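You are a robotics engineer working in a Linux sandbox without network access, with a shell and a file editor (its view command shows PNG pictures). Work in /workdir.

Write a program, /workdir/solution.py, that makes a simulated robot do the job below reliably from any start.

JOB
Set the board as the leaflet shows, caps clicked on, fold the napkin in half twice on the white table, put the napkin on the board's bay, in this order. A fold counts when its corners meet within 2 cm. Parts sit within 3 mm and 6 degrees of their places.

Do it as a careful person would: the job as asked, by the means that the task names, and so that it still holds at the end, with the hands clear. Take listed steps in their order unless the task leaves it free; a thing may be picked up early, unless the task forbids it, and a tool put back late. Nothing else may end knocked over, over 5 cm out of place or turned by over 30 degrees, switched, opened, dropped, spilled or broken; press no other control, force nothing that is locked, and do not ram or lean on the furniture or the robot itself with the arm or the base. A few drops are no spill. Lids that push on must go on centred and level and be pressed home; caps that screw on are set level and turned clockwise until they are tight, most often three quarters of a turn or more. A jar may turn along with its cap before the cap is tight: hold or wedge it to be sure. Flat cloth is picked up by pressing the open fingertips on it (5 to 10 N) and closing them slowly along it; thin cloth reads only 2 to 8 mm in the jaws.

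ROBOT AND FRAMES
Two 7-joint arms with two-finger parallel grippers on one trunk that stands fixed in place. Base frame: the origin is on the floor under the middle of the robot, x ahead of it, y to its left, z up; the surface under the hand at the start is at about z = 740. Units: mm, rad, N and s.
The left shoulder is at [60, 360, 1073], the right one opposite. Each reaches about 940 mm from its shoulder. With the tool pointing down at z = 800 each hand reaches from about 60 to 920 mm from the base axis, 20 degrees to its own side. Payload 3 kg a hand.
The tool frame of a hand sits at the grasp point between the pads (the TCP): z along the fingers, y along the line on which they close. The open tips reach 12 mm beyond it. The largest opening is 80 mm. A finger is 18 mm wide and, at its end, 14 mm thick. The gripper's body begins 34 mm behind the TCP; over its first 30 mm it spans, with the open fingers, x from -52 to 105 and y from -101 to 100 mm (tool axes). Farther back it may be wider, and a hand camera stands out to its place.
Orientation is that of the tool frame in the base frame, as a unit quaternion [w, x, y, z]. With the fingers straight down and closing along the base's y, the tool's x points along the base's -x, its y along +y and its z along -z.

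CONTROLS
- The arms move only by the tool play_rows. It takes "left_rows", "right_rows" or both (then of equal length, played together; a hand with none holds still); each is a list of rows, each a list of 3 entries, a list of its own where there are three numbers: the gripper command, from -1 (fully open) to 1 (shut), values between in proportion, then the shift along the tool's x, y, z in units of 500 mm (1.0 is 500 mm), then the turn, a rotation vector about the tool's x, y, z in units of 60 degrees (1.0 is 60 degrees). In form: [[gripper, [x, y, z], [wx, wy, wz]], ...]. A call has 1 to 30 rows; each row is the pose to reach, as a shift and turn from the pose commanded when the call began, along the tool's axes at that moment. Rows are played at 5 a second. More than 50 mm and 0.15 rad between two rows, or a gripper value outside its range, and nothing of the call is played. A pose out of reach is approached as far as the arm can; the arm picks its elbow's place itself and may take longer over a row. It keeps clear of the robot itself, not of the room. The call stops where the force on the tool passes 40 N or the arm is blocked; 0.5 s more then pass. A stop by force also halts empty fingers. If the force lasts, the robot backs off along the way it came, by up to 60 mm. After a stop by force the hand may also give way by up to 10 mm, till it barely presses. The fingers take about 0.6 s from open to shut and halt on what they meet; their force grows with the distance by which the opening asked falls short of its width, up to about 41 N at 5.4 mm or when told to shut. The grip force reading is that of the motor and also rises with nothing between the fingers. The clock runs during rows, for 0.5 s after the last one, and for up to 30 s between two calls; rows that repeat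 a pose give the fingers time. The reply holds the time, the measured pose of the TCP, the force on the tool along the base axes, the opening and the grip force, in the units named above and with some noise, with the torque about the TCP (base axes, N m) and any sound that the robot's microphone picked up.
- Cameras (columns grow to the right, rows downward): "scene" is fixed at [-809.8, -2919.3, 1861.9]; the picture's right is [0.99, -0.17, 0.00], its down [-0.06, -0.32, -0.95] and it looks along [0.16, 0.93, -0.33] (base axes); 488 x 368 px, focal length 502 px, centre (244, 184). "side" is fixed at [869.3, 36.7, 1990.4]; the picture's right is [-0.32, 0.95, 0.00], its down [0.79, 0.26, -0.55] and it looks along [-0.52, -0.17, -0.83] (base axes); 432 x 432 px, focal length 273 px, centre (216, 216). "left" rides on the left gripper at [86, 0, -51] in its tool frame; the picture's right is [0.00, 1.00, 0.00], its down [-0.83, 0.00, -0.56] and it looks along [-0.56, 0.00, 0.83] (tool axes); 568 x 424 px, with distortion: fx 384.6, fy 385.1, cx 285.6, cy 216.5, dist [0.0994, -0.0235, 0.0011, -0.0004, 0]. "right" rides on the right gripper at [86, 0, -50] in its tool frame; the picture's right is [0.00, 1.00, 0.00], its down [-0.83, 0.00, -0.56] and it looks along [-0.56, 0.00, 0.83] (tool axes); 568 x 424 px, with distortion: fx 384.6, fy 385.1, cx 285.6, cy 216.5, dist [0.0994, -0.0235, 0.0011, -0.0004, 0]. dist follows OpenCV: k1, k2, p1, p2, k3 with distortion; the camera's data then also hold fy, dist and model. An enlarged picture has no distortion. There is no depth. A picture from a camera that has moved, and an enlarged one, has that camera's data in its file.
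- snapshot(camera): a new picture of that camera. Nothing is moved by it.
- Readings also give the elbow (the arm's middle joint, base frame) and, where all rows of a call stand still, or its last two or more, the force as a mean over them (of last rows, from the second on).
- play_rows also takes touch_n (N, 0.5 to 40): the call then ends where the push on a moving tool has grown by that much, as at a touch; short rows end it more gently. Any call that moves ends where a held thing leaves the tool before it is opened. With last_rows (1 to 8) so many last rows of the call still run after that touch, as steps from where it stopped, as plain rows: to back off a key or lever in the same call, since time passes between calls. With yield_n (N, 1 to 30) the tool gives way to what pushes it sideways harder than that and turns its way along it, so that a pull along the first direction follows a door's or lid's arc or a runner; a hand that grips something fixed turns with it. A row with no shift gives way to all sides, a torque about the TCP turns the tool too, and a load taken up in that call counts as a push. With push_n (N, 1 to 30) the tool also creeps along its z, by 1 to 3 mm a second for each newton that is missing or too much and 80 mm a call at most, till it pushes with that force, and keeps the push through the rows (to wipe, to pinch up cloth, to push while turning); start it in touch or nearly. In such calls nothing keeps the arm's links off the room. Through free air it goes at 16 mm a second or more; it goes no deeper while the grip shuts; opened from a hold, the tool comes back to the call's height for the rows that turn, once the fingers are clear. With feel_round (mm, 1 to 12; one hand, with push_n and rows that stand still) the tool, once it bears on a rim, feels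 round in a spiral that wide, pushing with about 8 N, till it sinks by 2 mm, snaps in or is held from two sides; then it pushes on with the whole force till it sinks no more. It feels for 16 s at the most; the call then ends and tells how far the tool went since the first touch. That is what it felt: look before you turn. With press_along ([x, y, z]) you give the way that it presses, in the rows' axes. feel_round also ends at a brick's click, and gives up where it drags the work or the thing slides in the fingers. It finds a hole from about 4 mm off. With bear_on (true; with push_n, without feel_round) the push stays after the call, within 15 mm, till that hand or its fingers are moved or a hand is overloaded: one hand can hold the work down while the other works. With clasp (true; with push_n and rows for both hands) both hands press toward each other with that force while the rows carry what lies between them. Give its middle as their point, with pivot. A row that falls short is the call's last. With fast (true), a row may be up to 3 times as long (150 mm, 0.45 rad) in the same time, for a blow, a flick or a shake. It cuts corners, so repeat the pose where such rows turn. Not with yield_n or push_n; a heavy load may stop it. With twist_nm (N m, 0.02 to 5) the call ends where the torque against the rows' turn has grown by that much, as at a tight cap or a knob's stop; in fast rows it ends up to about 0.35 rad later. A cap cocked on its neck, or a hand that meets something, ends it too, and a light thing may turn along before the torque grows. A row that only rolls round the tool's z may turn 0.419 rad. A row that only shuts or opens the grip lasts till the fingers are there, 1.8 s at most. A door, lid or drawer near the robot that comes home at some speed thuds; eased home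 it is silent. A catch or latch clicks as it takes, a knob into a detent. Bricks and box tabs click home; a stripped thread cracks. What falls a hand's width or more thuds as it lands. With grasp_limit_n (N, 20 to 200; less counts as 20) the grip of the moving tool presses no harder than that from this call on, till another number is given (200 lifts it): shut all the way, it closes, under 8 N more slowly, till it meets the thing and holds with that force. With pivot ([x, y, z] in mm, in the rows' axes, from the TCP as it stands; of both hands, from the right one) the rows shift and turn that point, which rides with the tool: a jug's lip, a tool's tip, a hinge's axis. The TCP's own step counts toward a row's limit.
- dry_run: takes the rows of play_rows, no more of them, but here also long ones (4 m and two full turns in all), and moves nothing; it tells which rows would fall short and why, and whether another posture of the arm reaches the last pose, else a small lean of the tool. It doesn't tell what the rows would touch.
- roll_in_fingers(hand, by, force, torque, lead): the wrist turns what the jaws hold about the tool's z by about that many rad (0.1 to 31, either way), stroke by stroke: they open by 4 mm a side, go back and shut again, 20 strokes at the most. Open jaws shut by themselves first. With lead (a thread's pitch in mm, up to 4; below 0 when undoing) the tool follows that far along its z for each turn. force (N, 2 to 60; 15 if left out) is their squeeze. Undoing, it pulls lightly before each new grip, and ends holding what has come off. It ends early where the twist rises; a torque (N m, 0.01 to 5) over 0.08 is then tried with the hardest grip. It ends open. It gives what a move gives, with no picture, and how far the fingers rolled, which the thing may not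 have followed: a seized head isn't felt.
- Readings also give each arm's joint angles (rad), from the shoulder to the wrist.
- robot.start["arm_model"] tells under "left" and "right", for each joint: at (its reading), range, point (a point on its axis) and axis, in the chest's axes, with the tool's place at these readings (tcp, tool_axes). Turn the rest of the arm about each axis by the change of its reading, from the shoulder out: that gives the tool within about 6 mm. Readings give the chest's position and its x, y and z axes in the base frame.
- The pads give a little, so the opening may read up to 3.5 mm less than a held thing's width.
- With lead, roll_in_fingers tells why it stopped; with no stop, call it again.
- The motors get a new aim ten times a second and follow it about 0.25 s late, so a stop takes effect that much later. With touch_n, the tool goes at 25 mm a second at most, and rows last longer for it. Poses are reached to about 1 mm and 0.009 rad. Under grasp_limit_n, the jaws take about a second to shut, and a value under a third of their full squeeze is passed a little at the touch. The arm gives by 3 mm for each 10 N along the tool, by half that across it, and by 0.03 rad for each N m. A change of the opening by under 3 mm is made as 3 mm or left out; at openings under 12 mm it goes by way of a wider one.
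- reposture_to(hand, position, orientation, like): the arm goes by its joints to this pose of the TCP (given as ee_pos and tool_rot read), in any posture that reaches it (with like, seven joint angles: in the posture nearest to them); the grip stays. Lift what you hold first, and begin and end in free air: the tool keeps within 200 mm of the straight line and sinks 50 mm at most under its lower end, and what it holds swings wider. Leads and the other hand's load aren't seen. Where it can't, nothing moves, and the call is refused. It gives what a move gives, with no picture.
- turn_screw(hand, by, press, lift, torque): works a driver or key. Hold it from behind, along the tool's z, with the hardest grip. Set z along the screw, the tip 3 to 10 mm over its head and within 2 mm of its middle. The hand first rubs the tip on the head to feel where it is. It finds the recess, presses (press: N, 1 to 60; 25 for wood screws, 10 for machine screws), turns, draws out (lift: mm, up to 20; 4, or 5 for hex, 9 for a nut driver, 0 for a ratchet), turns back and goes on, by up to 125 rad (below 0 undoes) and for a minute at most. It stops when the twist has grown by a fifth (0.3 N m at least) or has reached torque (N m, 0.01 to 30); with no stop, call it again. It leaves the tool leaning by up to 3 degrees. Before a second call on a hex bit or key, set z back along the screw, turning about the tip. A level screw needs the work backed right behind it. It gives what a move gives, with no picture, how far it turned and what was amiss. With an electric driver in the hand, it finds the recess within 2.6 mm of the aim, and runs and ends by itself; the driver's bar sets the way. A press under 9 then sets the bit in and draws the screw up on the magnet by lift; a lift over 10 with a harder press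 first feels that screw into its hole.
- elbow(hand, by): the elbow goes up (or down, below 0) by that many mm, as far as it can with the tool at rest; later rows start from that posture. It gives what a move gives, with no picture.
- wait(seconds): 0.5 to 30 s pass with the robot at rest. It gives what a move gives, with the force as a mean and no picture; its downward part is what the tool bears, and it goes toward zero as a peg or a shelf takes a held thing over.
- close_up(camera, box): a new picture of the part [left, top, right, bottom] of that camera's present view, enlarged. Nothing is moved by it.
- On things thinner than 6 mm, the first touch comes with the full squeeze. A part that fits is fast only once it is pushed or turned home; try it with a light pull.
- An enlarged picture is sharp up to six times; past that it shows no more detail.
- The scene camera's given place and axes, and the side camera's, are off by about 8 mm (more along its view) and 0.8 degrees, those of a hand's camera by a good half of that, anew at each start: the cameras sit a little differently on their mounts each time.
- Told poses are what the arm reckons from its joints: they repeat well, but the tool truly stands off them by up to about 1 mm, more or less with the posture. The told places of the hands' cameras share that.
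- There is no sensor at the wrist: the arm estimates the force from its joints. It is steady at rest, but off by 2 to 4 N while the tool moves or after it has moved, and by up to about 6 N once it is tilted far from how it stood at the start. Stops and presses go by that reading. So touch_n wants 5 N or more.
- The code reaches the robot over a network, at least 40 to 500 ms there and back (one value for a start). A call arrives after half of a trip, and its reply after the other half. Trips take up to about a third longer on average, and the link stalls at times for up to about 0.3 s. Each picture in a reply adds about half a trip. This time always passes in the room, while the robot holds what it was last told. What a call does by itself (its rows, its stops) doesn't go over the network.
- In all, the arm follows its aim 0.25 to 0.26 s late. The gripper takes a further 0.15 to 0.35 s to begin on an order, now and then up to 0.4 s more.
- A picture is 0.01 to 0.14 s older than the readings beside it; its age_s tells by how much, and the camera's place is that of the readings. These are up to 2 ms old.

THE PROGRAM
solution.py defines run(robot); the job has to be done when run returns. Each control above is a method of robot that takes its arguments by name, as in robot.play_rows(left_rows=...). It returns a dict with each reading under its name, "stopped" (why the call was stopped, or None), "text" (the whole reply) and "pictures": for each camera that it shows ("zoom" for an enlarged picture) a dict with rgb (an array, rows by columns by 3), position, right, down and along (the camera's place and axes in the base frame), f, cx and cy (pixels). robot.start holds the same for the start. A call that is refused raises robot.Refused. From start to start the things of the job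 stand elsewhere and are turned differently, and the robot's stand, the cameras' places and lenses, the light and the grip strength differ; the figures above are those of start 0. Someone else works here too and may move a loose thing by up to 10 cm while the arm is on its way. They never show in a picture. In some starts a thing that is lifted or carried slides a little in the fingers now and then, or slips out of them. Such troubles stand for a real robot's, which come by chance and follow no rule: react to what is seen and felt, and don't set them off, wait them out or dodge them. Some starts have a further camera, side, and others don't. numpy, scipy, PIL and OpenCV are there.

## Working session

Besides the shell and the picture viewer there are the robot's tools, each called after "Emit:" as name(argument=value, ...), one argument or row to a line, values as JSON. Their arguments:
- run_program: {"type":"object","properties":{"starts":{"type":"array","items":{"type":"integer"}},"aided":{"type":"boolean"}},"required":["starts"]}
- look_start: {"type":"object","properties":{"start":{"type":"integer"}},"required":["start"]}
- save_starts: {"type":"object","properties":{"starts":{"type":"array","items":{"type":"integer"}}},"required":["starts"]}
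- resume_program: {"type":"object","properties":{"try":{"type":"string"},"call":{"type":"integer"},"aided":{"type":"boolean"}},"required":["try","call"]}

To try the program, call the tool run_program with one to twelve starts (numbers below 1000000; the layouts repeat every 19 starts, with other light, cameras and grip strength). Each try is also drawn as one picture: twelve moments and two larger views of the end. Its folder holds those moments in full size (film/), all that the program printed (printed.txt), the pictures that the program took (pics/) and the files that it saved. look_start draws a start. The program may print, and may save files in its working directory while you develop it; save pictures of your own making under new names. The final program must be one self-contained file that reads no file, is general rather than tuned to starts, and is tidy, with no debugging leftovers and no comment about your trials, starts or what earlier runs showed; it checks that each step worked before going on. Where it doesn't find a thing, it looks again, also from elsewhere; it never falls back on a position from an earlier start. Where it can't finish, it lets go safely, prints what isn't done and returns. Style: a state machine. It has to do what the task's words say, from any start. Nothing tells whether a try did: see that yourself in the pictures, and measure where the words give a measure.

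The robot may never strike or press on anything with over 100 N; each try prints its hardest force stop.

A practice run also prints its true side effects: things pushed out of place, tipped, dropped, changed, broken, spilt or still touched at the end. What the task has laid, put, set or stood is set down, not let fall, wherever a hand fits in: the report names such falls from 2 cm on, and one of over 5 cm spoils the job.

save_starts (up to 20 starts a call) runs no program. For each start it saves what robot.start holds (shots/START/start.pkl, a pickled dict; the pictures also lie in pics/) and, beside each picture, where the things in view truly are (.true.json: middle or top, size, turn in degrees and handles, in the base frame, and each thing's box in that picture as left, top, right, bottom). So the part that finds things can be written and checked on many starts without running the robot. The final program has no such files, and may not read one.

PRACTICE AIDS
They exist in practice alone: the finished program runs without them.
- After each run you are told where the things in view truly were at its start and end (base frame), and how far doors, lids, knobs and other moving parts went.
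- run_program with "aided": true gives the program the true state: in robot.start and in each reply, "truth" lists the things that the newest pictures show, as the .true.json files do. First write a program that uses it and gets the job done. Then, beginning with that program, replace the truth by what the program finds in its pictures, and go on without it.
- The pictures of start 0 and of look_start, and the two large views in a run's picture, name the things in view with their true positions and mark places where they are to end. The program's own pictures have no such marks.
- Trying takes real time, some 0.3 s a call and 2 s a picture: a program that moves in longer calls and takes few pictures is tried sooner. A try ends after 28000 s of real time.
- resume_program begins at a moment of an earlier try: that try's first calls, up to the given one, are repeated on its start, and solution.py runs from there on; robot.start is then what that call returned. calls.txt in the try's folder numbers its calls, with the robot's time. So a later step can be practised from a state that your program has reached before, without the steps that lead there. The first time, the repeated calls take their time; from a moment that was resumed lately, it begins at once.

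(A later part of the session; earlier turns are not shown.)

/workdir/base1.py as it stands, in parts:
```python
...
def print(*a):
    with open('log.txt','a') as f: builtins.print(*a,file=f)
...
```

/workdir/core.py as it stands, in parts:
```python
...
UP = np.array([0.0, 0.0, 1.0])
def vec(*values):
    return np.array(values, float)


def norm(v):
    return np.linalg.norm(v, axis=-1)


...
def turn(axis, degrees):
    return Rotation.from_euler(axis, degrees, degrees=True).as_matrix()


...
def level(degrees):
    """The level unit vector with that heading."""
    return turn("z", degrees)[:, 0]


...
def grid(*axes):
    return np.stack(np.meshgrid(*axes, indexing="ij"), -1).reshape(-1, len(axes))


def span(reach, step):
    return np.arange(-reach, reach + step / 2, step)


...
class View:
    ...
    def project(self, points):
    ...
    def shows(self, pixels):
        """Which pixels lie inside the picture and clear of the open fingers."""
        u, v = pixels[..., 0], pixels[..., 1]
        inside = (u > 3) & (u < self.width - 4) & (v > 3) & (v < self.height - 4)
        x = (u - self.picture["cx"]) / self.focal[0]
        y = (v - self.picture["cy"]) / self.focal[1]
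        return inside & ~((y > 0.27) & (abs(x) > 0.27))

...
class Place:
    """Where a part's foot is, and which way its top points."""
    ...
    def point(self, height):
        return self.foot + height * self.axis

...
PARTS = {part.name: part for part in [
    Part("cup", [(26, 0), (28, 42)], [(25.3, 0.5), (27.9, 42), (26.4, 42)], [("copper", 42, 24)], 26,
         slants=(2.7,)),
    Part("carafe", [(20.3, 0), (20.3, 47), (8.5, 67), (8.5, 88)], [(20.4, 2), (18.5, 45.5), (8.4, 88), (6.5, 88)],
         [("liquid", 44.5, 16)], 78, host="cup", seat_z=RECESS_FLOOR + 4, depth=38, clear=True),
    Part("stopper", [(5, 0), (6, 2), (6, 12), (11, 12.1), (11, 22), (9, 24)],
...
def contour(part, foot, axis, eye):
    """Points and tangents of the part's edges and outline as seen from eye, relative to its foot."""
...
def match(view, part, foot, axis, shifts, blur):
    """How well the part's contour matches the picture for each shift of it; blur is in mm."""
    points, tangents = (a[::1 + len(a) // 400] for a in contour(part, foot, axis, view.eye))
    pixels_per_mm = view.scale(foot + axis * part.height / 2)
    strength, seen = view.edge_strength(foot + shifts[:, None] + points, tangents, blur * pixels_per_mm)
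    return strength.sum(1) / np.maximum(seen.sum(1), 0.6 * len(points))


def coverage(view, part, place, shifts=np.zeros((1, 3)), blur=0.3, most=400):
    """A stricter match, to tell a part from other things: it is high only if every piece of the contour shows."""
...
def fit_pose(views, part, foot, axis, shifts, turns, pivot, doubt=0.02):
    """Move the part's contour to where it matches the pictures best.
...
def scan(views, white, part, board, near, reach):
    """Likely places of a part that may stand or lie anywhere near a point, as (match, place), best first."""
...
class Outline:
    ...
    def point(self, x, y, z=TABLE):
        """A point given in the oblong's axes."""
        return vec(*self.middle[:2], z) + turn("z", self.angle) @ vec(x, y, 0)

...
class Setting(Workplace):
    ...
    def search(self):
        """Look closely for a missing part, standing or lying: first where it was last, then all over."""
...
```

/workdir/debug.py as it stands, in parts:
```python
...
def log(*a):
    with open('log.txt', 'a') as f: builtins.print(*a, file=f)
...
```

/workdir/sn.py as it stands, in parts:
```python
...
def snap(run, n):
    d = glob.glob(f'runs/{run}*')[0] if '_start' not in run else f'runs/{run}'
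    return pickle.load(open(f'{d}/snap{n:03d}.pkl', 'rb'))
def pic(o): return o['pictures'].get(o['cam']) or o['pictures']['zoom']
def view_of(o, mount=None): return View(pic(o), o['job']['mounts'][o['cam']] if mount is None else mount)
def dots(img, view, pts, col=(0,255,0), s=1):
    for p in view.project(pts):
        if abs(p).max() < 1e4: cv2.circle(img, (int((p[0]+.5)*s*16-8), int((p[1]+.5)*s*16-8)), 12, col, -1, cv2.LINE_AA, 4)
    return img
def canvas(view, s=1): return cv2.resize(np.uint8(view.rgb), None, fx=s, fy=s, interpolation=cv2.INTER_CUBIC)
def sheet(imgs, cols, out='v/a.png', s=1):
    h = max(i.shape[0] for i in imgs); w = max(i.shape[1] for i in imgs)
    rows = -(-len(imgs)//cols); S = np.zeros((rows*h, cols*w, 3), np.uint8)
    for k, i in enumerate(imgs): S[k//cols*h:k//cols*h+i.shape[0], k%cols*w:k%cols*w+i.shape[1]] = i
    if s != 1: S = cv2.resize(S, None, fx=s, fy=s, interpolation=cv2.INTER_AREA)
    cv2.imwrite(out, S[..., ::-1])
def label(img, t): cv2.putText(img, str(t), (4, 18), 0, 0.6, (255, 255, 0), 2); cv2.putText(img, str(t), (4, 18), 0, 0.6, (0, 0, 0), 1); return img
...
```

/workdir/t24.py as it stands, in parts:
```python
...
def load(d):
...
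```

```bash
cd /workdir; for s in 875 887; do echo == $s; awk '/STATE inject/{f=1} f' runs/045_start$s/log.txt | grep -E "NOTE|FAIL|SHOT|>" | awk '!(/SHOT.*search/ && c++%6)' | cut -c1-210 | head -60; done
```

```text
== 875
  SHOT 21 left search [778.0, 238.0, 767.0] tilt 90
  SHOT 27 left search [778.0, 238.0, 767.0] tilt 90
NOTE search glass 0.18 [744.39, 16.47, 769.0] [0.44, 0.9, 0.0]
  SHOT 33 left examine [778.0, 238.0, 767.0] tilt 90
  SHOT 34 left examine [778.0, 238.0, 767.0] tilt 90
FAIL examine Failed('the glass is not where it was seen') (np.float64(0.15409994848580102), array([793.5,  47.3, 769. ]), array([-1. ,  0.2,  0. ]), np.float64(0.12056366820548915), array([794.7,  59.6, 769. ])
  SHOT 35 left search [778.0, 238.0, 767.0] tilt 90
  SHOT 41 left search [778.0, 238.0, 767.0] tilt 90
NOTE search glass 0.2 [689.16, -171.07, 817.5] [0.0, 0.0, 1.0]
  SHOT 47 right examine [778.0, 238.0, 767.0] tilt 90
  SHOT 48 right examine [778.0, 238.0, 767.0] tilt 90
NOTE examine glass 0.21 [685.77, -166.96, 817.5] [0.0, 0.0, 1.0] 0.11 [628.98, -104.72, 817.5] [0.0, 0.0, 1.0] 0.11 [674.76, -156.73, 790.5] [0.01, -1.0, 0.0]
NOTE glass right [ 685.8 -167.   854.5   17.1    0. ] [690.1 -43.8 846.   26.7   0. ] True 0
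  SHOT 49 right choose [778.0, 238.0, 767.0] tilt 90
  SHOT 50 right search [778.0, 238.0, 767.0] tilt 90
  SHOT 56 right search [778.0, 238.0, 767.0] tilt 90
  SHOT 62 left search [778.0, 238.0, 767.0] tilt 90
FAIL search Failed('the glass is nowhere to be seen') 
  SHOT 68 right search [778.0, 238.0, 767.0] tilt 90
NOTE search glass 0.2 [689.12, -171.19, 817.5] [0.0, 0.0, 1.0]
  SHOT 72 right examine [778.0, 238.0, 767.0] tilt 90
  SHOT 73 right examine [778.0, 238.0, 767.0] tilt 90
NOTE examine glass 0.21 [685.51, -167.15, 817.5] [0.0, 0.0, 1.0] 0.11 [628.79, -104.65, 817.5] [0.0, 0.0, 1.0] 0.11 [623.06, -197.91, 817.5] [0.0, 0.0, 1.0]
NOTE glass right [ 685.5 -167.1  854.5   17.1    0. ] [690.1 -43.8 846.   26.7   0. ] True 0
  SHOT 74 right choose [778.0, 238.0, 767.0] tilt 90
== 887
  SHOT 21 right search [465.0, -370.0, 751.0] tilt 90
NOTE search atomiser 0.35 [464.2, -370.22, 750.3] [-0.99, 0.12, 0.0]
  SHOT 23 right examine [465.0, -370.0, 751.0] tilt 90
  SHOT 24 right examine [465.0, -370.0, 751.0] tilt 90
NOTE examine atomiser 0.43 [464.32, -370.66, 750.3] [-0.99, 0.11, 0.0] 0.24 [469.23, -371.32, 750.3] [0.99, -0.12, 0.0] 0.23 [451.83, -369.63, 750.3] [-0.99, 0.1, 0.0]
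NOTE atomiser right [ 453.9 -369.5  757.2   -6.3   25. ] [ 470.3 -369.2  790.    13.5  -61.2] False 51
  SHOT 25 right choose [465.0, -370.0, 751.0] tilt 90
  SHOT 26 right grasp [465.0, -370.0, 751.0] tilt 90
     > right hand out of reach, approached as far as the arm can: row 4 (row 4: joint 6 at its end (1 is at the shoulder); short by 4.0 mm and 0.0 rad)
FAIL grasp Failed('the right hand cannot reach its goal') (array([-0.1,  0.5,  0. ]), 0.45625108940234665)
  SHOT 27 left examine [528.0, -201.0, 764.0] tilt 90
  SHOT 28 left examine [528.0, -201.0, 764.0] tilt 90
NOTE examine atomiser 0.32 [527.8, -201.28, 763.3] [-0.95, -0.32, 0.0] 0.25 [515.63, -205.42, 763.3] [-0.95, -0.31, 0.0] 0.22 [532.62, -199.72, 763.3] [0.95, 0.31, 0.0]
NOTE atomiser right [ 517.9 -204.7  770.2   19.    25. ] [ 533.6 -199.3  803.    18.7  -61.2] False 51
  SHOT 29 right choose [528.0, -201.0, 764.0] tilt 90
  SHOT 30 right grasp [528.0, -201.0, 764.0] tilt 90
NOTE grasp atomiser [-0.44, -0.03, 0.05] 0.44
  SHOT 31 right align [528.0, -202.0, 818.0] tilt 4
NOTE align atomiser [-1.18, -0.05, -0.04] 1.0 drop 0 firm [-0.16, 0.49, 0.01] 0.26 loose [-3.97, -0.51, 0.23] 2.03 0.48
NOTE set_down atomiser [0.0, -0.0, 1.15]
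  SHOT 32 left examine [534.0, -199.0, 791.0] tilt 0
  SHOT 33 left examine [534.0, -199.0, 791.0] tilt 0
NOTE examine atomiser 0.35 [533.39, -199.49, 791.5] [0.0, 0.0, 1.0] 0.14 [526.04, -212.88, 763.3] [0.48, 0.88, 0.0] 0.14 [526.18, -210.77, 763.3] [-0.47, -0.88, 0.0]
NOTE atomiser right [ 533.4 -199.5  802.    18.7    0. ] [ 622.1 -283.7  802.   -12.3    0. ] True 1
  SHOT 34 right choose [534.0, -199.0, 791.0] tilt 0
  SHOT 35 right grasp [534.0, -199.0, 791.0] tilt 0
NOTE grasp atomiser [-0.65, -0.19, 0.0] 0.42
  SHOT 36 right align [624.0, -286.0, 802.0] tilt 2
NOTE align atomiser [0.35, 0.31, -0.18] 0.58 drop 23 firm [-0.06, -1.46, -23.02] 0.33 loose [-2.69, -2.04, -23.12] 2.08 0.45
  SHOT 37 right set_down [626.0, -284.0, 801.0] tilt 2
NOTE set_down atomiser [0.75, -0.05, 11.54] short 34.72 0.25 0.34 [0.2, 0.22, 0.25, 0.27, 0.27, 0.29, 0.29, 0.3, 0.22, 0.24, 0.38, 0.41, 0.38, 0.35, 0.32, 0.24]
  SHOT 38 right align [626.0, -284.0, 824.0] tilt 2
NOTE align atomiser [-0.1, -0.45, 0.03] 0.74 drop 22 firm [-0.09, -1.5, -22.13] 0.3 loose [-2.79, -2.0, -22.52] 2.28 0.41
  SHOT 39 right set_down [626.0, -284.0, 801.0] tilt 1
NOTE set_down atomiser [0.06, 0.11, 12.29] short 34.83 0.26 0.34 [0.2, 0.23, 0.25, 0.26, 0.27, 0.29, 0.29, 0.23, 0.22, 0.28, 0.37, 0.4, 0.38, 0.36, 0.25, 0.24]
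  SHOT 40 right align [626.0, -284.0, 824.0] tilt 1
NOTE align atomiser [0.31, 0.28, 0.02] 0.73 drop 22 firm [-0.09, -1.5, -22.01] 0.3 loose [-2.55, -1.8, -22.52] 2.39 0.4
  SHOT 41 right set_down [625.0, -284.0, 800.0] tilt 1
NOTE set_down atomiser [-1.69, 0.15, 12.01] short 34.53 0.27 0.37 [0.21, 0.21, 0.26, 0.25, 0.27, 0.27, 0.29, 0.28, 0.23, 0.33, 0.36, 0.44, 0.4, 0.37, 0.32, 0.25]
  SHOT 42 right align [625.0, -284.0, 824.0] tilt 1
NOTE align atomiser [-0.25, 0.25, -0.05] 0.73 drop 22 firm [-0.19, -1.44, -22.19] 0.36 loose [-1.92, -1.41, -22.54] 1.59 0.4
  SHOT 43 right set_down [627.0, -285.0, 801.0] tilt 2
NOTE set_down atomiser [0.66, -0.09, 12.39] short 34.92 0.25 0.34 [0.2, 0.19, 0.25, 0.27, 0.28, 0.3, 0.3, 0.31, 0.22, 0.27, 0.38, 0.4, 0.38, 0.35, 0.32, 0.25]
  SHOT 44 right align [627.0, -285.0, 823.0] tilt 2
NOTE align atomiser [0.18, -0.28, 0.07] 0.73 drop 22 firm [-0.11, -1.26, -22.18] 0.3 loose [-2.76, -1.74, -22.65] 2.35 0.41
  SHOT 45 right set_down [627.0, -283.0, 801.0] tilt 1
NOTE set_down atomiser [0.6, 1.13, 12.16] short 34.83 0.25 0.34 [0.2, 0.19, 0.24, 0.27, 0.27, 0.3, 0.29, 0.22, 0.22, 0.28, 0.37, 0.41, 0.38, 0.34, 0.31, 0.24]
  SHOT 46 right align [626.0, -283.0, 824.0] tilt 1
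NOTE align atomiser [0.03, 0.21, -0.05] 0.73 drop 22 firm [-0.1, -0.9, -22.11] 0.27 loose [-2.63, -1.37, -22.43] 2.4 0.4
  SHOT 47 right set_down [626.0, -285.0, 801.0] tilt 2
FAIL set_down Failed('the atomiser does not go into its place') (array([-0.2, -1.3, 12.1]), 'short', np.float64(34.52517297179509), 0.24661112679769845, 0.34143114863588325, [0.20309030956436885, 0.202685734746
  SHOT 48 right align [536.0, -198.0, 816.0] tilt 2
NOTE align atomiser [-0.63, -0.7, 0.28] 0.61 drop 22 firm [-0.09, -1.32, -22.08] 0.21 loose [-4.02, -1.41, -22.3] 2.73 0.36
NOTE set_down atomiser [-0.25, -0.14, 3.42]
  SHOT 49 right inspect [536.0, -199.0, 791.0] tilt 0
NOTE inspect atomiser [2.39, 0.51, 0.0] 0.48
NOTE atomiser right [ 535.2 -198.8  802.    18.7    0. ] [ 622.4 -283.5  802.   -12.3    0. ] True 1
  SHOT 50 right choose [536.0, -199.0, 791.0] tilt 0
  SHOT 51 right grasp [536.0, -199.0, 791.0] tilt 0
NOTE grasp atomiser [-0.5, -0.15, 0.0] 0.42
```

```bash
cd /workdir; sed -i 's/last=6)/last=4.5)/' src/90_job.py; awk '/STATE inject/{f=1} f' runs/045_start890/log.txt | grep SHOT | head -3; python - <<'E'
from sn import *
imgs=[label(pic(snap(r,n))['rgb'].copy(),f'{r[-3:]} {n}') for r,n in (('045_start875',21),('045_start875',22),('045_start890',21),('045_start890',22))]
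sheet(imgs,2,s=1.3)
E
```

```text
  SHOT 21 right search [501.0, -331.0, 762.0] tilt 82
  SHOT 22 right search [501.0, -331.0, 762.0] tilt 82
  SHOT 23 right search [501.0, -331.0, 762.0] tilt 82
```

View /workdir/v/a.png

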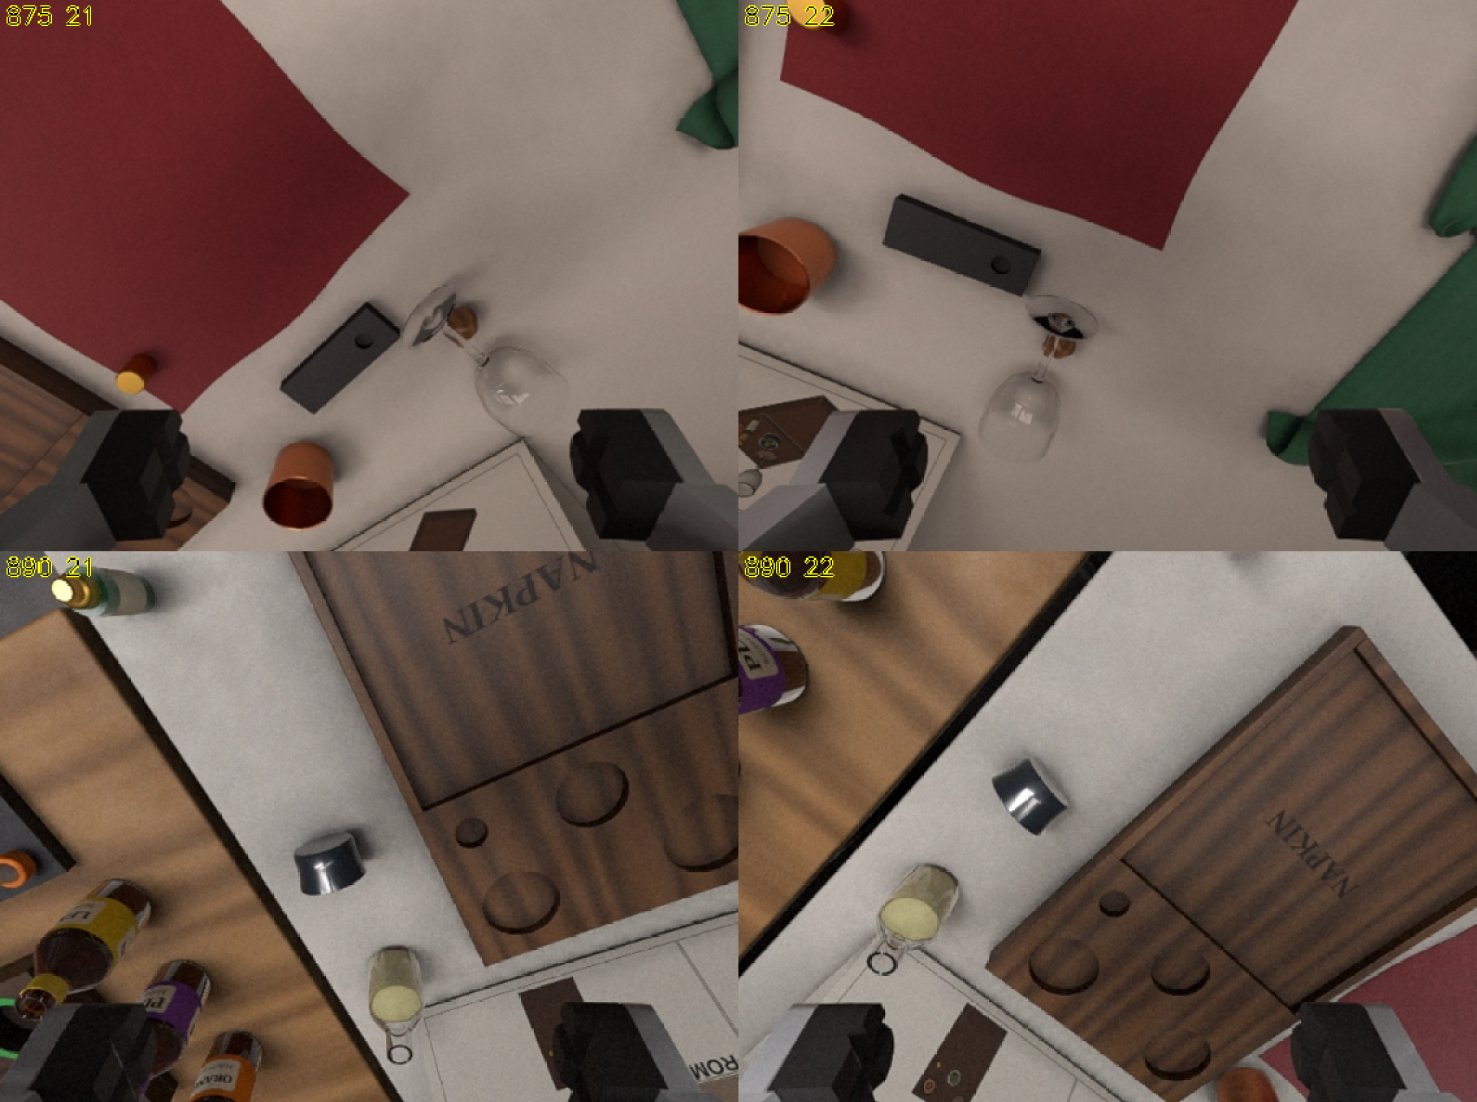

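```bash
cd /workdir; cat t26.py; cat > t34.py <<'E'
from sn import *
import time
run='045_start875'; O=[snap(run,n) for n in (21,22)]; V=[view_of(o) for o in O]; j=O[0]['job']; part=PARTS['glass']
mid=vec(778,238,767); best=[]
for a in range(0,360,6):
    ax=level(a); p=Place(mid-56*ax+2*UP,ax); sh=grid(span(4,1),span(4,1),[0]); s=np.mean([coverage(v,part,p,sh,0.6) for v in V],0); best.append((s.max(),a,sh[s.argmax()]))
s,a,sh=max(best,key=lambda b:b[0]); print(s,a,sh); ax=level(a); foot=mid-56*ax+2*UP+sh
foot,ax,sc=fit_pose(V,part,foot,ax,np.eye(3)*2,np.linalg.svd(ax[None])[2][1:]*3,mid,0.004); print(foot+56*ax,ax,sc,[coverage(v,part,Place(foot,ax)) for v in V])
imgs=[]
for v in V:
    c=v.project(mid).astype(int)
    for draw in (0,1):
        im=canvas(v,5); im=np.uint8(np.clip((im-90.)*2.5+60,0,255))
        if draw: dots(im,v,foot+contour(part,foot,ax,v.eye)[0],s=5)
        imgs.append(im[max(0,(c[1]-70)*5):(c[1]+85)*5,(c[0]-70)*5:(c[0]+85)*5])
sheet(imgs,2,s=0.85)
t=time.time()
for s,p in scan(V,j['whites']['left'],part,j['board'],vec(700,240,740),140)[:5]: print('%.2f'%s,p.point(56),p.axis)
print(time.time()-t)
E
python t34.py
```

```text
# scan on search picture pairs: python t26.py RUN part n1 n2 ...
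from sn import *
from t24 import FULL
import time
r,name=sys.argv[1:3]; part=PARTS[name]; ims=[]
for n in map(int,sys.argv[3:]):
    O=[snap(r,n),snap(r,n+1)]; V=[view_of(o) for o in O]; J=O[0]['job']; w=J['whites'][O[0]['cam']]
    t=[t for o in O for t in o['truth'] if t['name']==FULL[name]][0]; c=vec(*t['centre'])
    if not all(v.shows(v.project(c)) for v in V): print(n,'not in both'); continue
    t0=time.time(); f=scan(V,w,part,J['board'],c+vec(40,-30,0),140)
    print(n,t['centre'],t.get('tilt'),t.get('turn'),'tint',tint(V,w,part,vec(*c[:2],TABLE+min(part.radius,part.height/2))[None]),'%.0fs'%(time.time()-t0),[(round(s,2),p.point(part.height/2),p.axis) for s,p in f[:3]])
    for v in V:
        p=np.int32(v.project(c)*2); im=cv2.copyMakeBorder(canvas(v,2),170,170,170,170,0)[p[1]:p[1]+340,p[0]:p[0]+340]; ims.append(label(im.copy(),n))
sheet(ims,4)
0.15601543206771387 0 [-2. -1.  0.]
[776.6 237.3 768.6] [1. 0. 0.] 0.19280194463260308 [array([0.1]), array([0.2])]
0.13 [706.6  98.2 769. ] [ 0.8 -0.6  0. ]
0.12 [729.4 131.5 769. ] [ 0.4 -0.9  0. ]
0.11 [747.7 119.9 769. ] [-0.9  0.5  0. ]
0.11 [713.5 220.8 769. ] [0.9 0.4 0. ]
0.10 [716.4 215.6 769. ] [-0.9 -0.5  0. ]
8.507610082626343
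```

View /workdir/v/a.png

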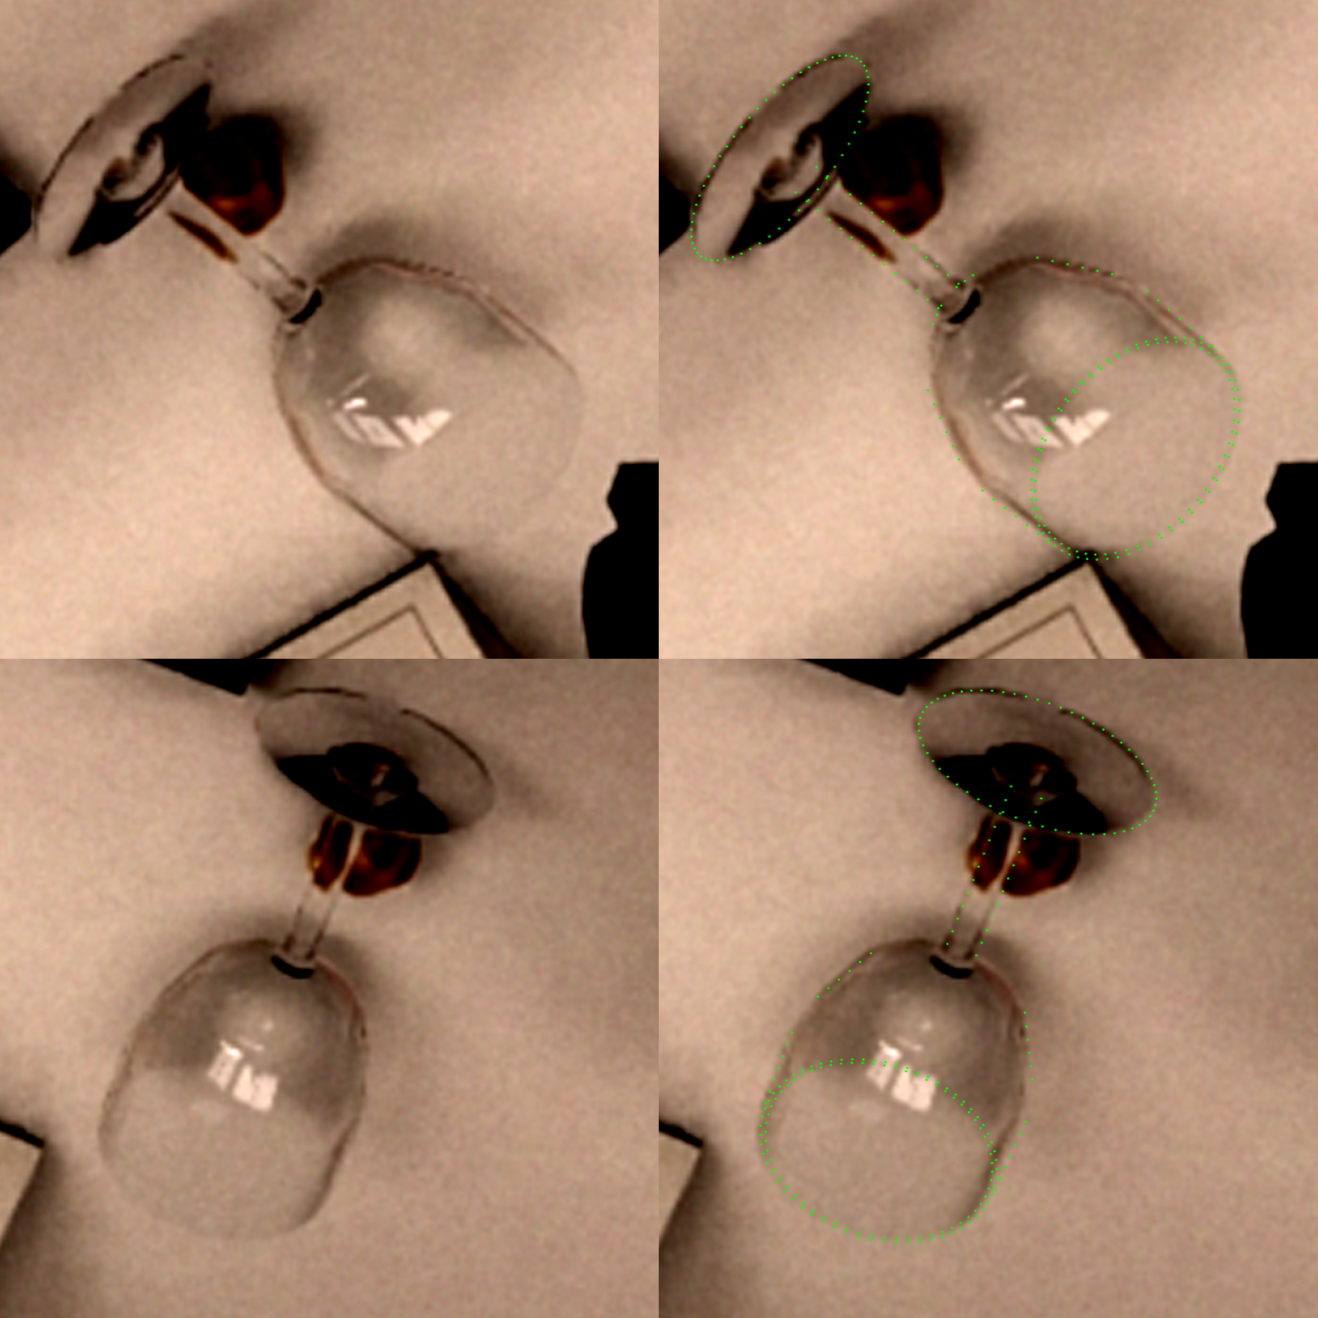

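```bash
cd /workdir; cat > t35.py <<'E'
# all pictures with a lying glass
from sn import *
import re
R=[]
for d in sorted(glob.glob('runs/0[34]*')):
    for f in sorted(glob.glob(d+'/snap*.pkl')):
        pass
    try: t=open(d+'/log.txt').read()
    except: continue
    if not re.search(r'STATE (search|examine) glass',t): continue
    for m in re.finditer(r'SHOT (\d+) (\w+) (search|examine|choose|grasp) (\[.*?\]) tilt (\d+)',t):
        if int(m[5])<45: continue
        o=snap(d[5:],int(m[1]))
        if o['job']['part']!='glass': continue
        v=view_of(o); c=vec(*eval(m[4]))
        if v.shows(v.project(c)): print(d[5:],m[1],m[2],m[3],m[4],m[5],'dist %.0f'%norm(v.eye-c), [t for t in o['truth'] if 'glass' in t['name']][:1] if not R or R[-1]!=d else ''); R.append(d)
E
python t35.py; grep -h -A3 "SHOT.*grasp" runs/044*/log.txt | grep -B0 "grasp_limit" | grep -o "w=5[0-9.]*" | sort | uniq -c
```

```text
041_start760 49 right search [586.0, -42.0, 774.0] 96 dist 298 [{'name': 'small martini glass', 'centre': [586.0, -42.0, 774.0], 'size': [58.0, 55.0, 112.0], 'yaw': 47.0, 'tilt': 96, 'foot_top_z': [738.0, 810.0]}]
041_start760 50 right search [586.0, -42.0, 774.0] 96 dist 307 
041_start760 51 left examine [586.0, -42.0, 774.0] 96 dist 307 
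041_start760 52 left examine [586.0, -42.0, 774.0] 96 dist 328 
041_start760 53 right choose [586.0, -42.0, 774.0] 96 dist 259 
041_start760 54 right search [586.0, -42.0, 774.0] 96 dist 298 
041_start760 55 right search [586.0, -42.0, 774.0] 96 dist 307 
041_start760 56 left examine [586.0, -42.0, 774.0] 96 dist 306 
041_start760 57 left examine [586.0, -42.0, 774.0] 96 dist 312 
041_start760 58 right choose [586.0, -42.0, 774.0] 96 dist 263 
041_start760 59 right search [586.0, -42.0, 774.0] 96 dist 299 
041_start760 60 right search [586.0, -42.0, 774.0] 96 dist 307 
041_start760 61 left examine [586.0, -42.0, 774.0] 96 dist 311 
041_start760 62 left examine [586.0, -42.0, 774.0] 96 dist 291 
041_start760 63 right choose [586.0, -42.0, 774.0] 96 dist 135 
041_start760 64 right search [586.0, -42.0, 774.0] 96 dist 295 
041_start760 65 right search [586.0, -42.0, 774.0] 96 dist 302 
041_start760 66 right search [586.0, -42.0, 774.0] 96 dist 305 
041_start760 67 right search [586.0, -42.0, 774.0] 96 dist 318 
041_start760 68 left search [586.0, -42.0, 774.0] 96 dist 352 
041_start760 69 left search [586.0, -42.0, 774.0] 96 dist 324 
041_start760 71 right examine [586.0, -42.0, 774.0] 96 dist 390 
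041_start760 72 right search [586.0, -42.0, 774.0] 96 dist 295 
041_start760 73 right search [586.0, -42.0, 774.0] 96 dist 301 
041_start760 74 right search [586.0, -42.0, 774.0] 96 dist 306 
041_start760 75 right search [586.0, -42.0, 774.0] 96 dist 318 
041_start760 76 left search [586.0, -42.0, 774.0] 96 dist 353 
041_start760 77 left search [586.0, -42.0, 774.0] 96 dist 323 
041_start760 78 right examine [586.0, -42.0, 774.0] 96 dist 284 
041_start760 80 right search [586.0, -42.0, 774.0] 96 dist 295 
041_start760 81 right search [586.0, -42.0, 774.0] 96 dist 302 
041_start760 82 right search [586.0, -42.0, 774.0] 96 dist 306 
041_start760 83 right search [586.0, -42.0, 774.0] 96 dist 318 
041_start760 84 left search [586.0, -42.0, 774.0] 96 dist 353 
041_start760 85 left search [586.0, -42.0, 774.0] 96 dist 324 
043_start843 49 left search [759.0, 196.0, 767.0] 90 dist 311 [{'name': 'small martini glass', 'centre': [759.0, 196.0, 767.0], 'size': [58.0, 55.0, 112.0], 'yaw': 63.0, 'tilt': 90, 'foot_top_z': [731.0, 804.0]}]
043_start843 50 left search [759.0, 196.0, 767.0] 90 dist 318 
043_start843 51 left search [759.0, 196.0, 767.0] 90 dist 351 
043_start843 53 right examine [759.0, 196.0, 767.0] 90 dist 452 
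043_start843 54 right examine [759.0, 196.0, 767.0] 90 dist 476 
043_start843 55 left search [759.0, 196.0, 767.0] 90 dist 309 
043_start843 56 left search [759.0, 196.0, 767.0] 90 dist 319 
043_start843 57 left search [759.0, 196.0, 767.0] 90 dist 351 
043_start843 61 left search [759.0, 196.0, 767.0] 90 dist 312 
043_start843 62 left search [759.0, 196.0, 767.0] 90 dist 318 
043_start843 63 left search [759.0, 196.0, 767.0] 90 dist 351 
043_start843 67 left search [759.0, 196.0, 767.0] 90 dist 311 
043_start843 68 left search [759.0, 196.0, 767.0] 90 dist 319 
043_start843 69 left search [759.0, 196.0, 767.0] 90 dist 351 
043_start843 71 left search [759.0, 196.0, 767.0] 90 dist 362 
043_start843 75 left search [759.0, 196.0, 767.0] 90 dist 312 
043_start843 76 left search [759.0, 196.0, 767.0] 90 dist 319 
043_start843 77 left search [759.0, 196.0, 767.0] 90 dist 351 
043_start843 79 left search [759.0, 196.0, 767.0] 90 dist 362 
043_start843 86 left examine [759.0, 196.0, 767.0] 90 dist 570 
043_start843 105 left search [759.0, 196.0, 767.0] 90 dist 363 
043_start843 117 left search [759.0, 196.0, 767.0] 90 dist 363 
045_start875 21 left search [778.0, 238.0, 767.0] 90 dist 377 [{'name': 'small martini glass', 'centre': [778.0, 238.0, 767.0], 'size': [58.0, 55.0, 112.0], 'yaw': 93.0, 'tilt': 90, 'foot_top_z': [727.0, 807.0]}]
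045_start875 22 left search [778.0, 238.0, 767.0] 90 dist 383 
045_start875 23 left search [778.0, 238.0, 767.0] 90 dist 337 
045_start875 24 left search [778.0, 238.0, 767.0] 90 dist 378 
045_start875 25 left search [778.0, 238.0, 767.0] 90 dist 391 
045_start875 26 left search [778.0, 238.0, 767.0] 90 dist 351 
045_start875 35 left search [778.0, 238.0, 767.0] 90 dist 378 
045_start875 36 left search [778.0, 238.0, 767.0] 90 dist 382 
045_start875 37 left search [778.0, 238.0, 767.0] 90 dist 337 
045_start875 38 left search [778.0, 238.0, 767.0] 90 dist 377 
045_start875 39 left search [778.0, 238.0, 767.0] 90 dist 391 
045_start875 40 left search [778.0, 238.0, 767.0] 90 dist 351 
045_start875 48 right examine [778.0, 238.0, 767.0] 90 dist 665 
045_start875 60 left search [778.0, 238.0, 767.0] 90 dist 336 
045_start875 61 left search [778.0, 238.0, 767.0] 90 dist 377 
045_start875 64 left search [778.0, 238.0, 767.0] 90 dist 391 
045_start875 65 left search [778.0, 238.0, 767.0] 90 dist 351 
045_start875 73 right examine [778.0, 238.0, 767.0] 90 dist 665 
      1 w=52.5
      1 w=52.6
      1 w=53.0
      1 w=53.2
      1 w=53.9
      2 w=54.0
      2 w=54.3
      1 w=54.4
      2 w=54.6
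      1 w=55.8
      1 w=55.9
      2 w=56.2
      1 w=56.6
```

```bash
cd /workdir; cat > t36.py <<'E'
from sn import *
import dataclasses
part=dataclasses.replace(PARTS['glass'],profile=[(27,0),(27,2),(3.5,8),(3.5,55),(11,57.5),(18,63),(23.5,71),(27,81),(28.6,93),(28.8,112)])
CASES=[('041_start760',(49,50,51,52,53),(586,-42,774),-6),('043_start843',(49,50,51),(759,196,767),1),('045_start875',(21,22,23,26),(778,238,767),1)]
imgs=[]; out={}
for run,ns,mid,sl in CASES:
    V=[view_of(snap(run,n)) for n in ns]; mid=vec(*mid); best=[]
    for a in range(0,360,5):
        ax=turn('z',a)@turn('y',-sl)[:,0]; p=Place(mid-56*ax+1*UP,ax); sh=grid(span(4,1),span(4,1),[0]); s=np.mean([coverage(v,part,p,sh,0.6) for v in V],0); best.append((s.max(),ax,sh[s.argmax()]))
    s,ax,sh=max(best,key=lambda b:b[0]); foot=mid-56*ax+UP+sh
    foot,ax,sc=fit_pose(V,part,foot,ax,np.eye(3)*2,np.linalg.svd(ax[None])[2][1:]*3,mid,0.004); print(run,foot+56*ax,ax*100,sc,np.round([100*coverage(v,p,Place(foot,ax))[0] for p in (part,PARTS['glass']) for v in V]))
    out[run]=(foot,ax)
    for v in V[:3]:
        c=v.project(mid).astype(int)
        im=canvas(v,3); im=np.uint8(np.clip((im-np.median(im)*0.6)*2.+60,0,255))
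        dots(im,v,foot+contour(part,foot,ax,v.eye)[0],s=3); im=cv2.copyMakeBorder(im,260,260,260,260,0)
        imgs.append(im[c[1]*3:c[1]*3+520,c[0]*3:c[0]*3+520])
pickle.dump(out,open('v/glass.pkl','wb')); sheet(imgs,3,s=0.9)
E
python t36.py
```

```text
041_start760 [585.7 -41.1 776.8] [-71.8  68.9  -9.9] 0.23706486544767302 [27. 22.  7. 18. 24. 26. 22.  6. 19. 23.]
043_start843 [760.  196.2 769.9] [ 89.8 -43.9   3. ] 0.21380716512761483 [27. 32.  7. 23. 32.  7.]
045_start875 [778.4 237.  767.8] [99.9  4.   1.5] 0.21001455194289123 [14. 26. 28. 27. 13. 24. 27. 25.]
```

View /workdir/v/a.png

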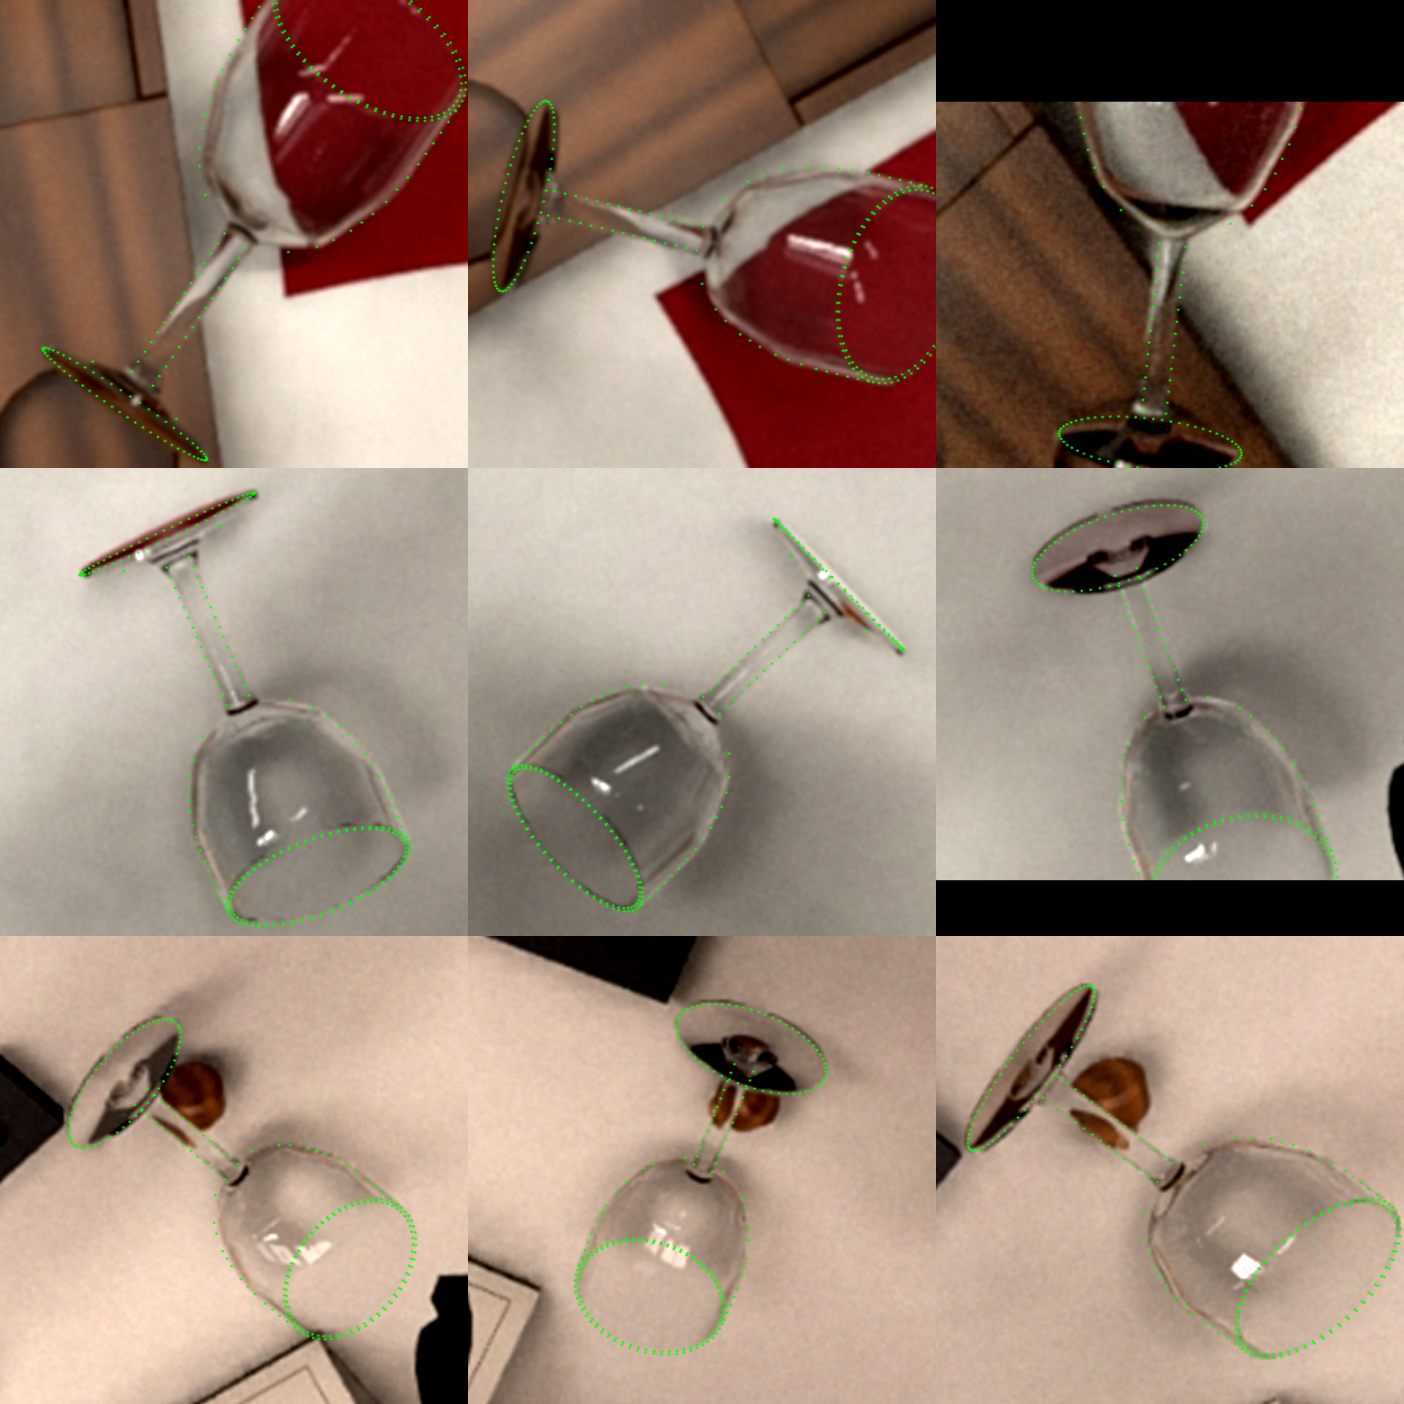

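```bash
cd /workdir; cat t27.py | head -50; cat t30.py | head -30; cat > t37.py <<'E'
from sn import *
import dataclasses
G=pickle.load(open('v/glass.pkl','rb'))
CASES=[('041_start760',(49,50,52,53)),('043_start843',(49,50)),('045_start875',(21,22,23,26))]
V={r:[view_of(snap(r,n)) for n in ns] for r,ns in CASES}
def mk(x): return dataclasses.replace(PARTS['glass'],profile=[(27,0),(27,2),(x[0],8),(x[0],x[1]),(x[2],x[3]),(x[4],x[5]),(x[6],112)])
def sc(x):
    p=dataclasses.replace(mk(x),rings=[(26.8,1)])
    return np.mean([match(v,p,*G[r],np.zeros((1,3)),0.3)[0] for r in V for v in V[r]])
x=vec(3.5,55,19,65,29,87,29); print(sc(x))
for it in range(3):
    for i in range(7):
        c=[(sc(x+d*np.eye(7)[i]),d) for d in np.arange(-2,2.1,0.4)*(2 if i in(3,5) else 1)]; x[i]+=max(c)[1]
    print(x,sc(x))
E
python t37.py
```

```text
# all search pairs: candidates with per-point strengths
from sn import *
from t24 import FULL
import re,time
out=[]
dirs=sorted(sum((glob.glob('runs/'+a+'*') for a in sys.argv[2:]),[]))
for d in dirs:
    L=open(d+'/log.txt').read(); seen=set(); count=0
    for m in re.finditer(r'STATE (search|examine) (\w+)[^\n]*\n(.*?)(?=STATE)',L,re.S):
        ns=[int(n) for n in re.findall(r'SHOT (\d+)',m[3])]; name=m[2]; part=PARTS[name]
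        for n in ns[:len(ns)//2*2:2]:
            O=[pickle.load(open(f'{d}/snap{k:03d}.pkl','rb')) for k in (n,n+1)]; V=[view_of(o) for o in O]; J=O[0]['job']; w=J['whites'][O[0]['cam']]
            t=([t for o in O for t in o.get('truth',[]) if t['name']==FULL[name]] or [None])[0]
            if m[1]=='examine' and t and not t.get('tilt') and name in('cap','stopper'): continue
            # where the two views look
            ps=[]
            for v in V:
                dr=v.axes@vec(0,-0.07,1); ps.append(v.eye+dr*(TABLE-v.eye[2])/dr[2])
            near=np.mean(ps,0); key=(name,m[1],tuple(np.round(near[:2]/30)),t and tuple(np.round(vec(*t['centre'])/10)))
            if m[1]=='examine' and name in J['places']: near=J['places'][name][0]+J['places'][name][1]*part.height/2
            if key in seen or count>9: continue
            seen.add(key); count+=1
            f=scan(V,w,part,J['board'],near,140 if m[1]=='search' else 12+part.height/2)
            out.append(dict(d=d,n=n,kind=m[1],name=name,truth=t,near=near,found=[(s,p.foot,p.axis) for s,p in f]))
            print(d[5:],n,m[1],name,t and (t['centre'],t.get('tilt')),near[:2].round(),[(round(s,2),p.point(part.height/2).round()) for s,p in f[:2]],flush=True)
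            pickle.dump(out,open(sys.argv[1],'wb'))
# rerun scan on stored pairs
from sn import *
import time
D=sum((pickle.load(open(f,'rb')) for f in sorted(glob.glob('v/c?.pkl'))),[])[int(sys.argv[1])::2]
for e in D:
    O=[pickle.load(open(f"{e['d']}/snap{k:03d}.pkl",'rb')) for k in (e['n'],e['n']+1)]; V=[view_of(o) for o in O]; part=PARTS[e['name']]; J=O[0]['job']; t=e['truth']; t0=time.time()
    reach=140 if e['kind']=='search' else 12+part.height/2
    f=scan(V,J['whites'][O[0]['cam']],part,J['board'],e['near'],reach)
    inside=t and (abs(vec(*t['centre'][:2])-e['near'][:2])<reach).all()
    def ok(p): return t and norm(p.point(part.height/2)-vec(*t['centre']))<6 and abs(np.degrees(np.arccos(np.clip(p.axis[2],-1,1)))-t.get('tilt',0))<15
    T=max([s for s,p in f if ok(p)],default=0); F=[(s,p) for s,p in f if not ok(p) and not(t and norm(p.point(part.height/2)-vec(*t['centre']))<part.height/2+10)]; N=max([s for s,p in f if not ok(p) and t and norm(p.point(part.height/2)-vec(*t['centre']))<part.height/2+10],default=0)
    print(e['name'],e['kind'][0],e['d'][5:8]+':'+e['d'][-3:]+':%d'%e['n'],'tilt %s T %.2f N %.2f'%(t.get('tilt'),T,N) if inside else '-','F %.2f'%(F[0][0] if F else 0),F[0][1].point(part.height/2).round() if F and F[0][0]>0.16 else '','%.0fs'%(time.time()-t0),flush=True)
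0.2893973513889936
[ 3.9 54.6 19.8 65.8 29.  87.  28.2] 0.2946444593148954
[ 3.9 54.6 20.2 65.8 28.6 84.6 28.6] 0.29578633627111317
[ 3.9 54.6 19.8 65.8 28.2 84.6 28.6] 0.295985764181952
```

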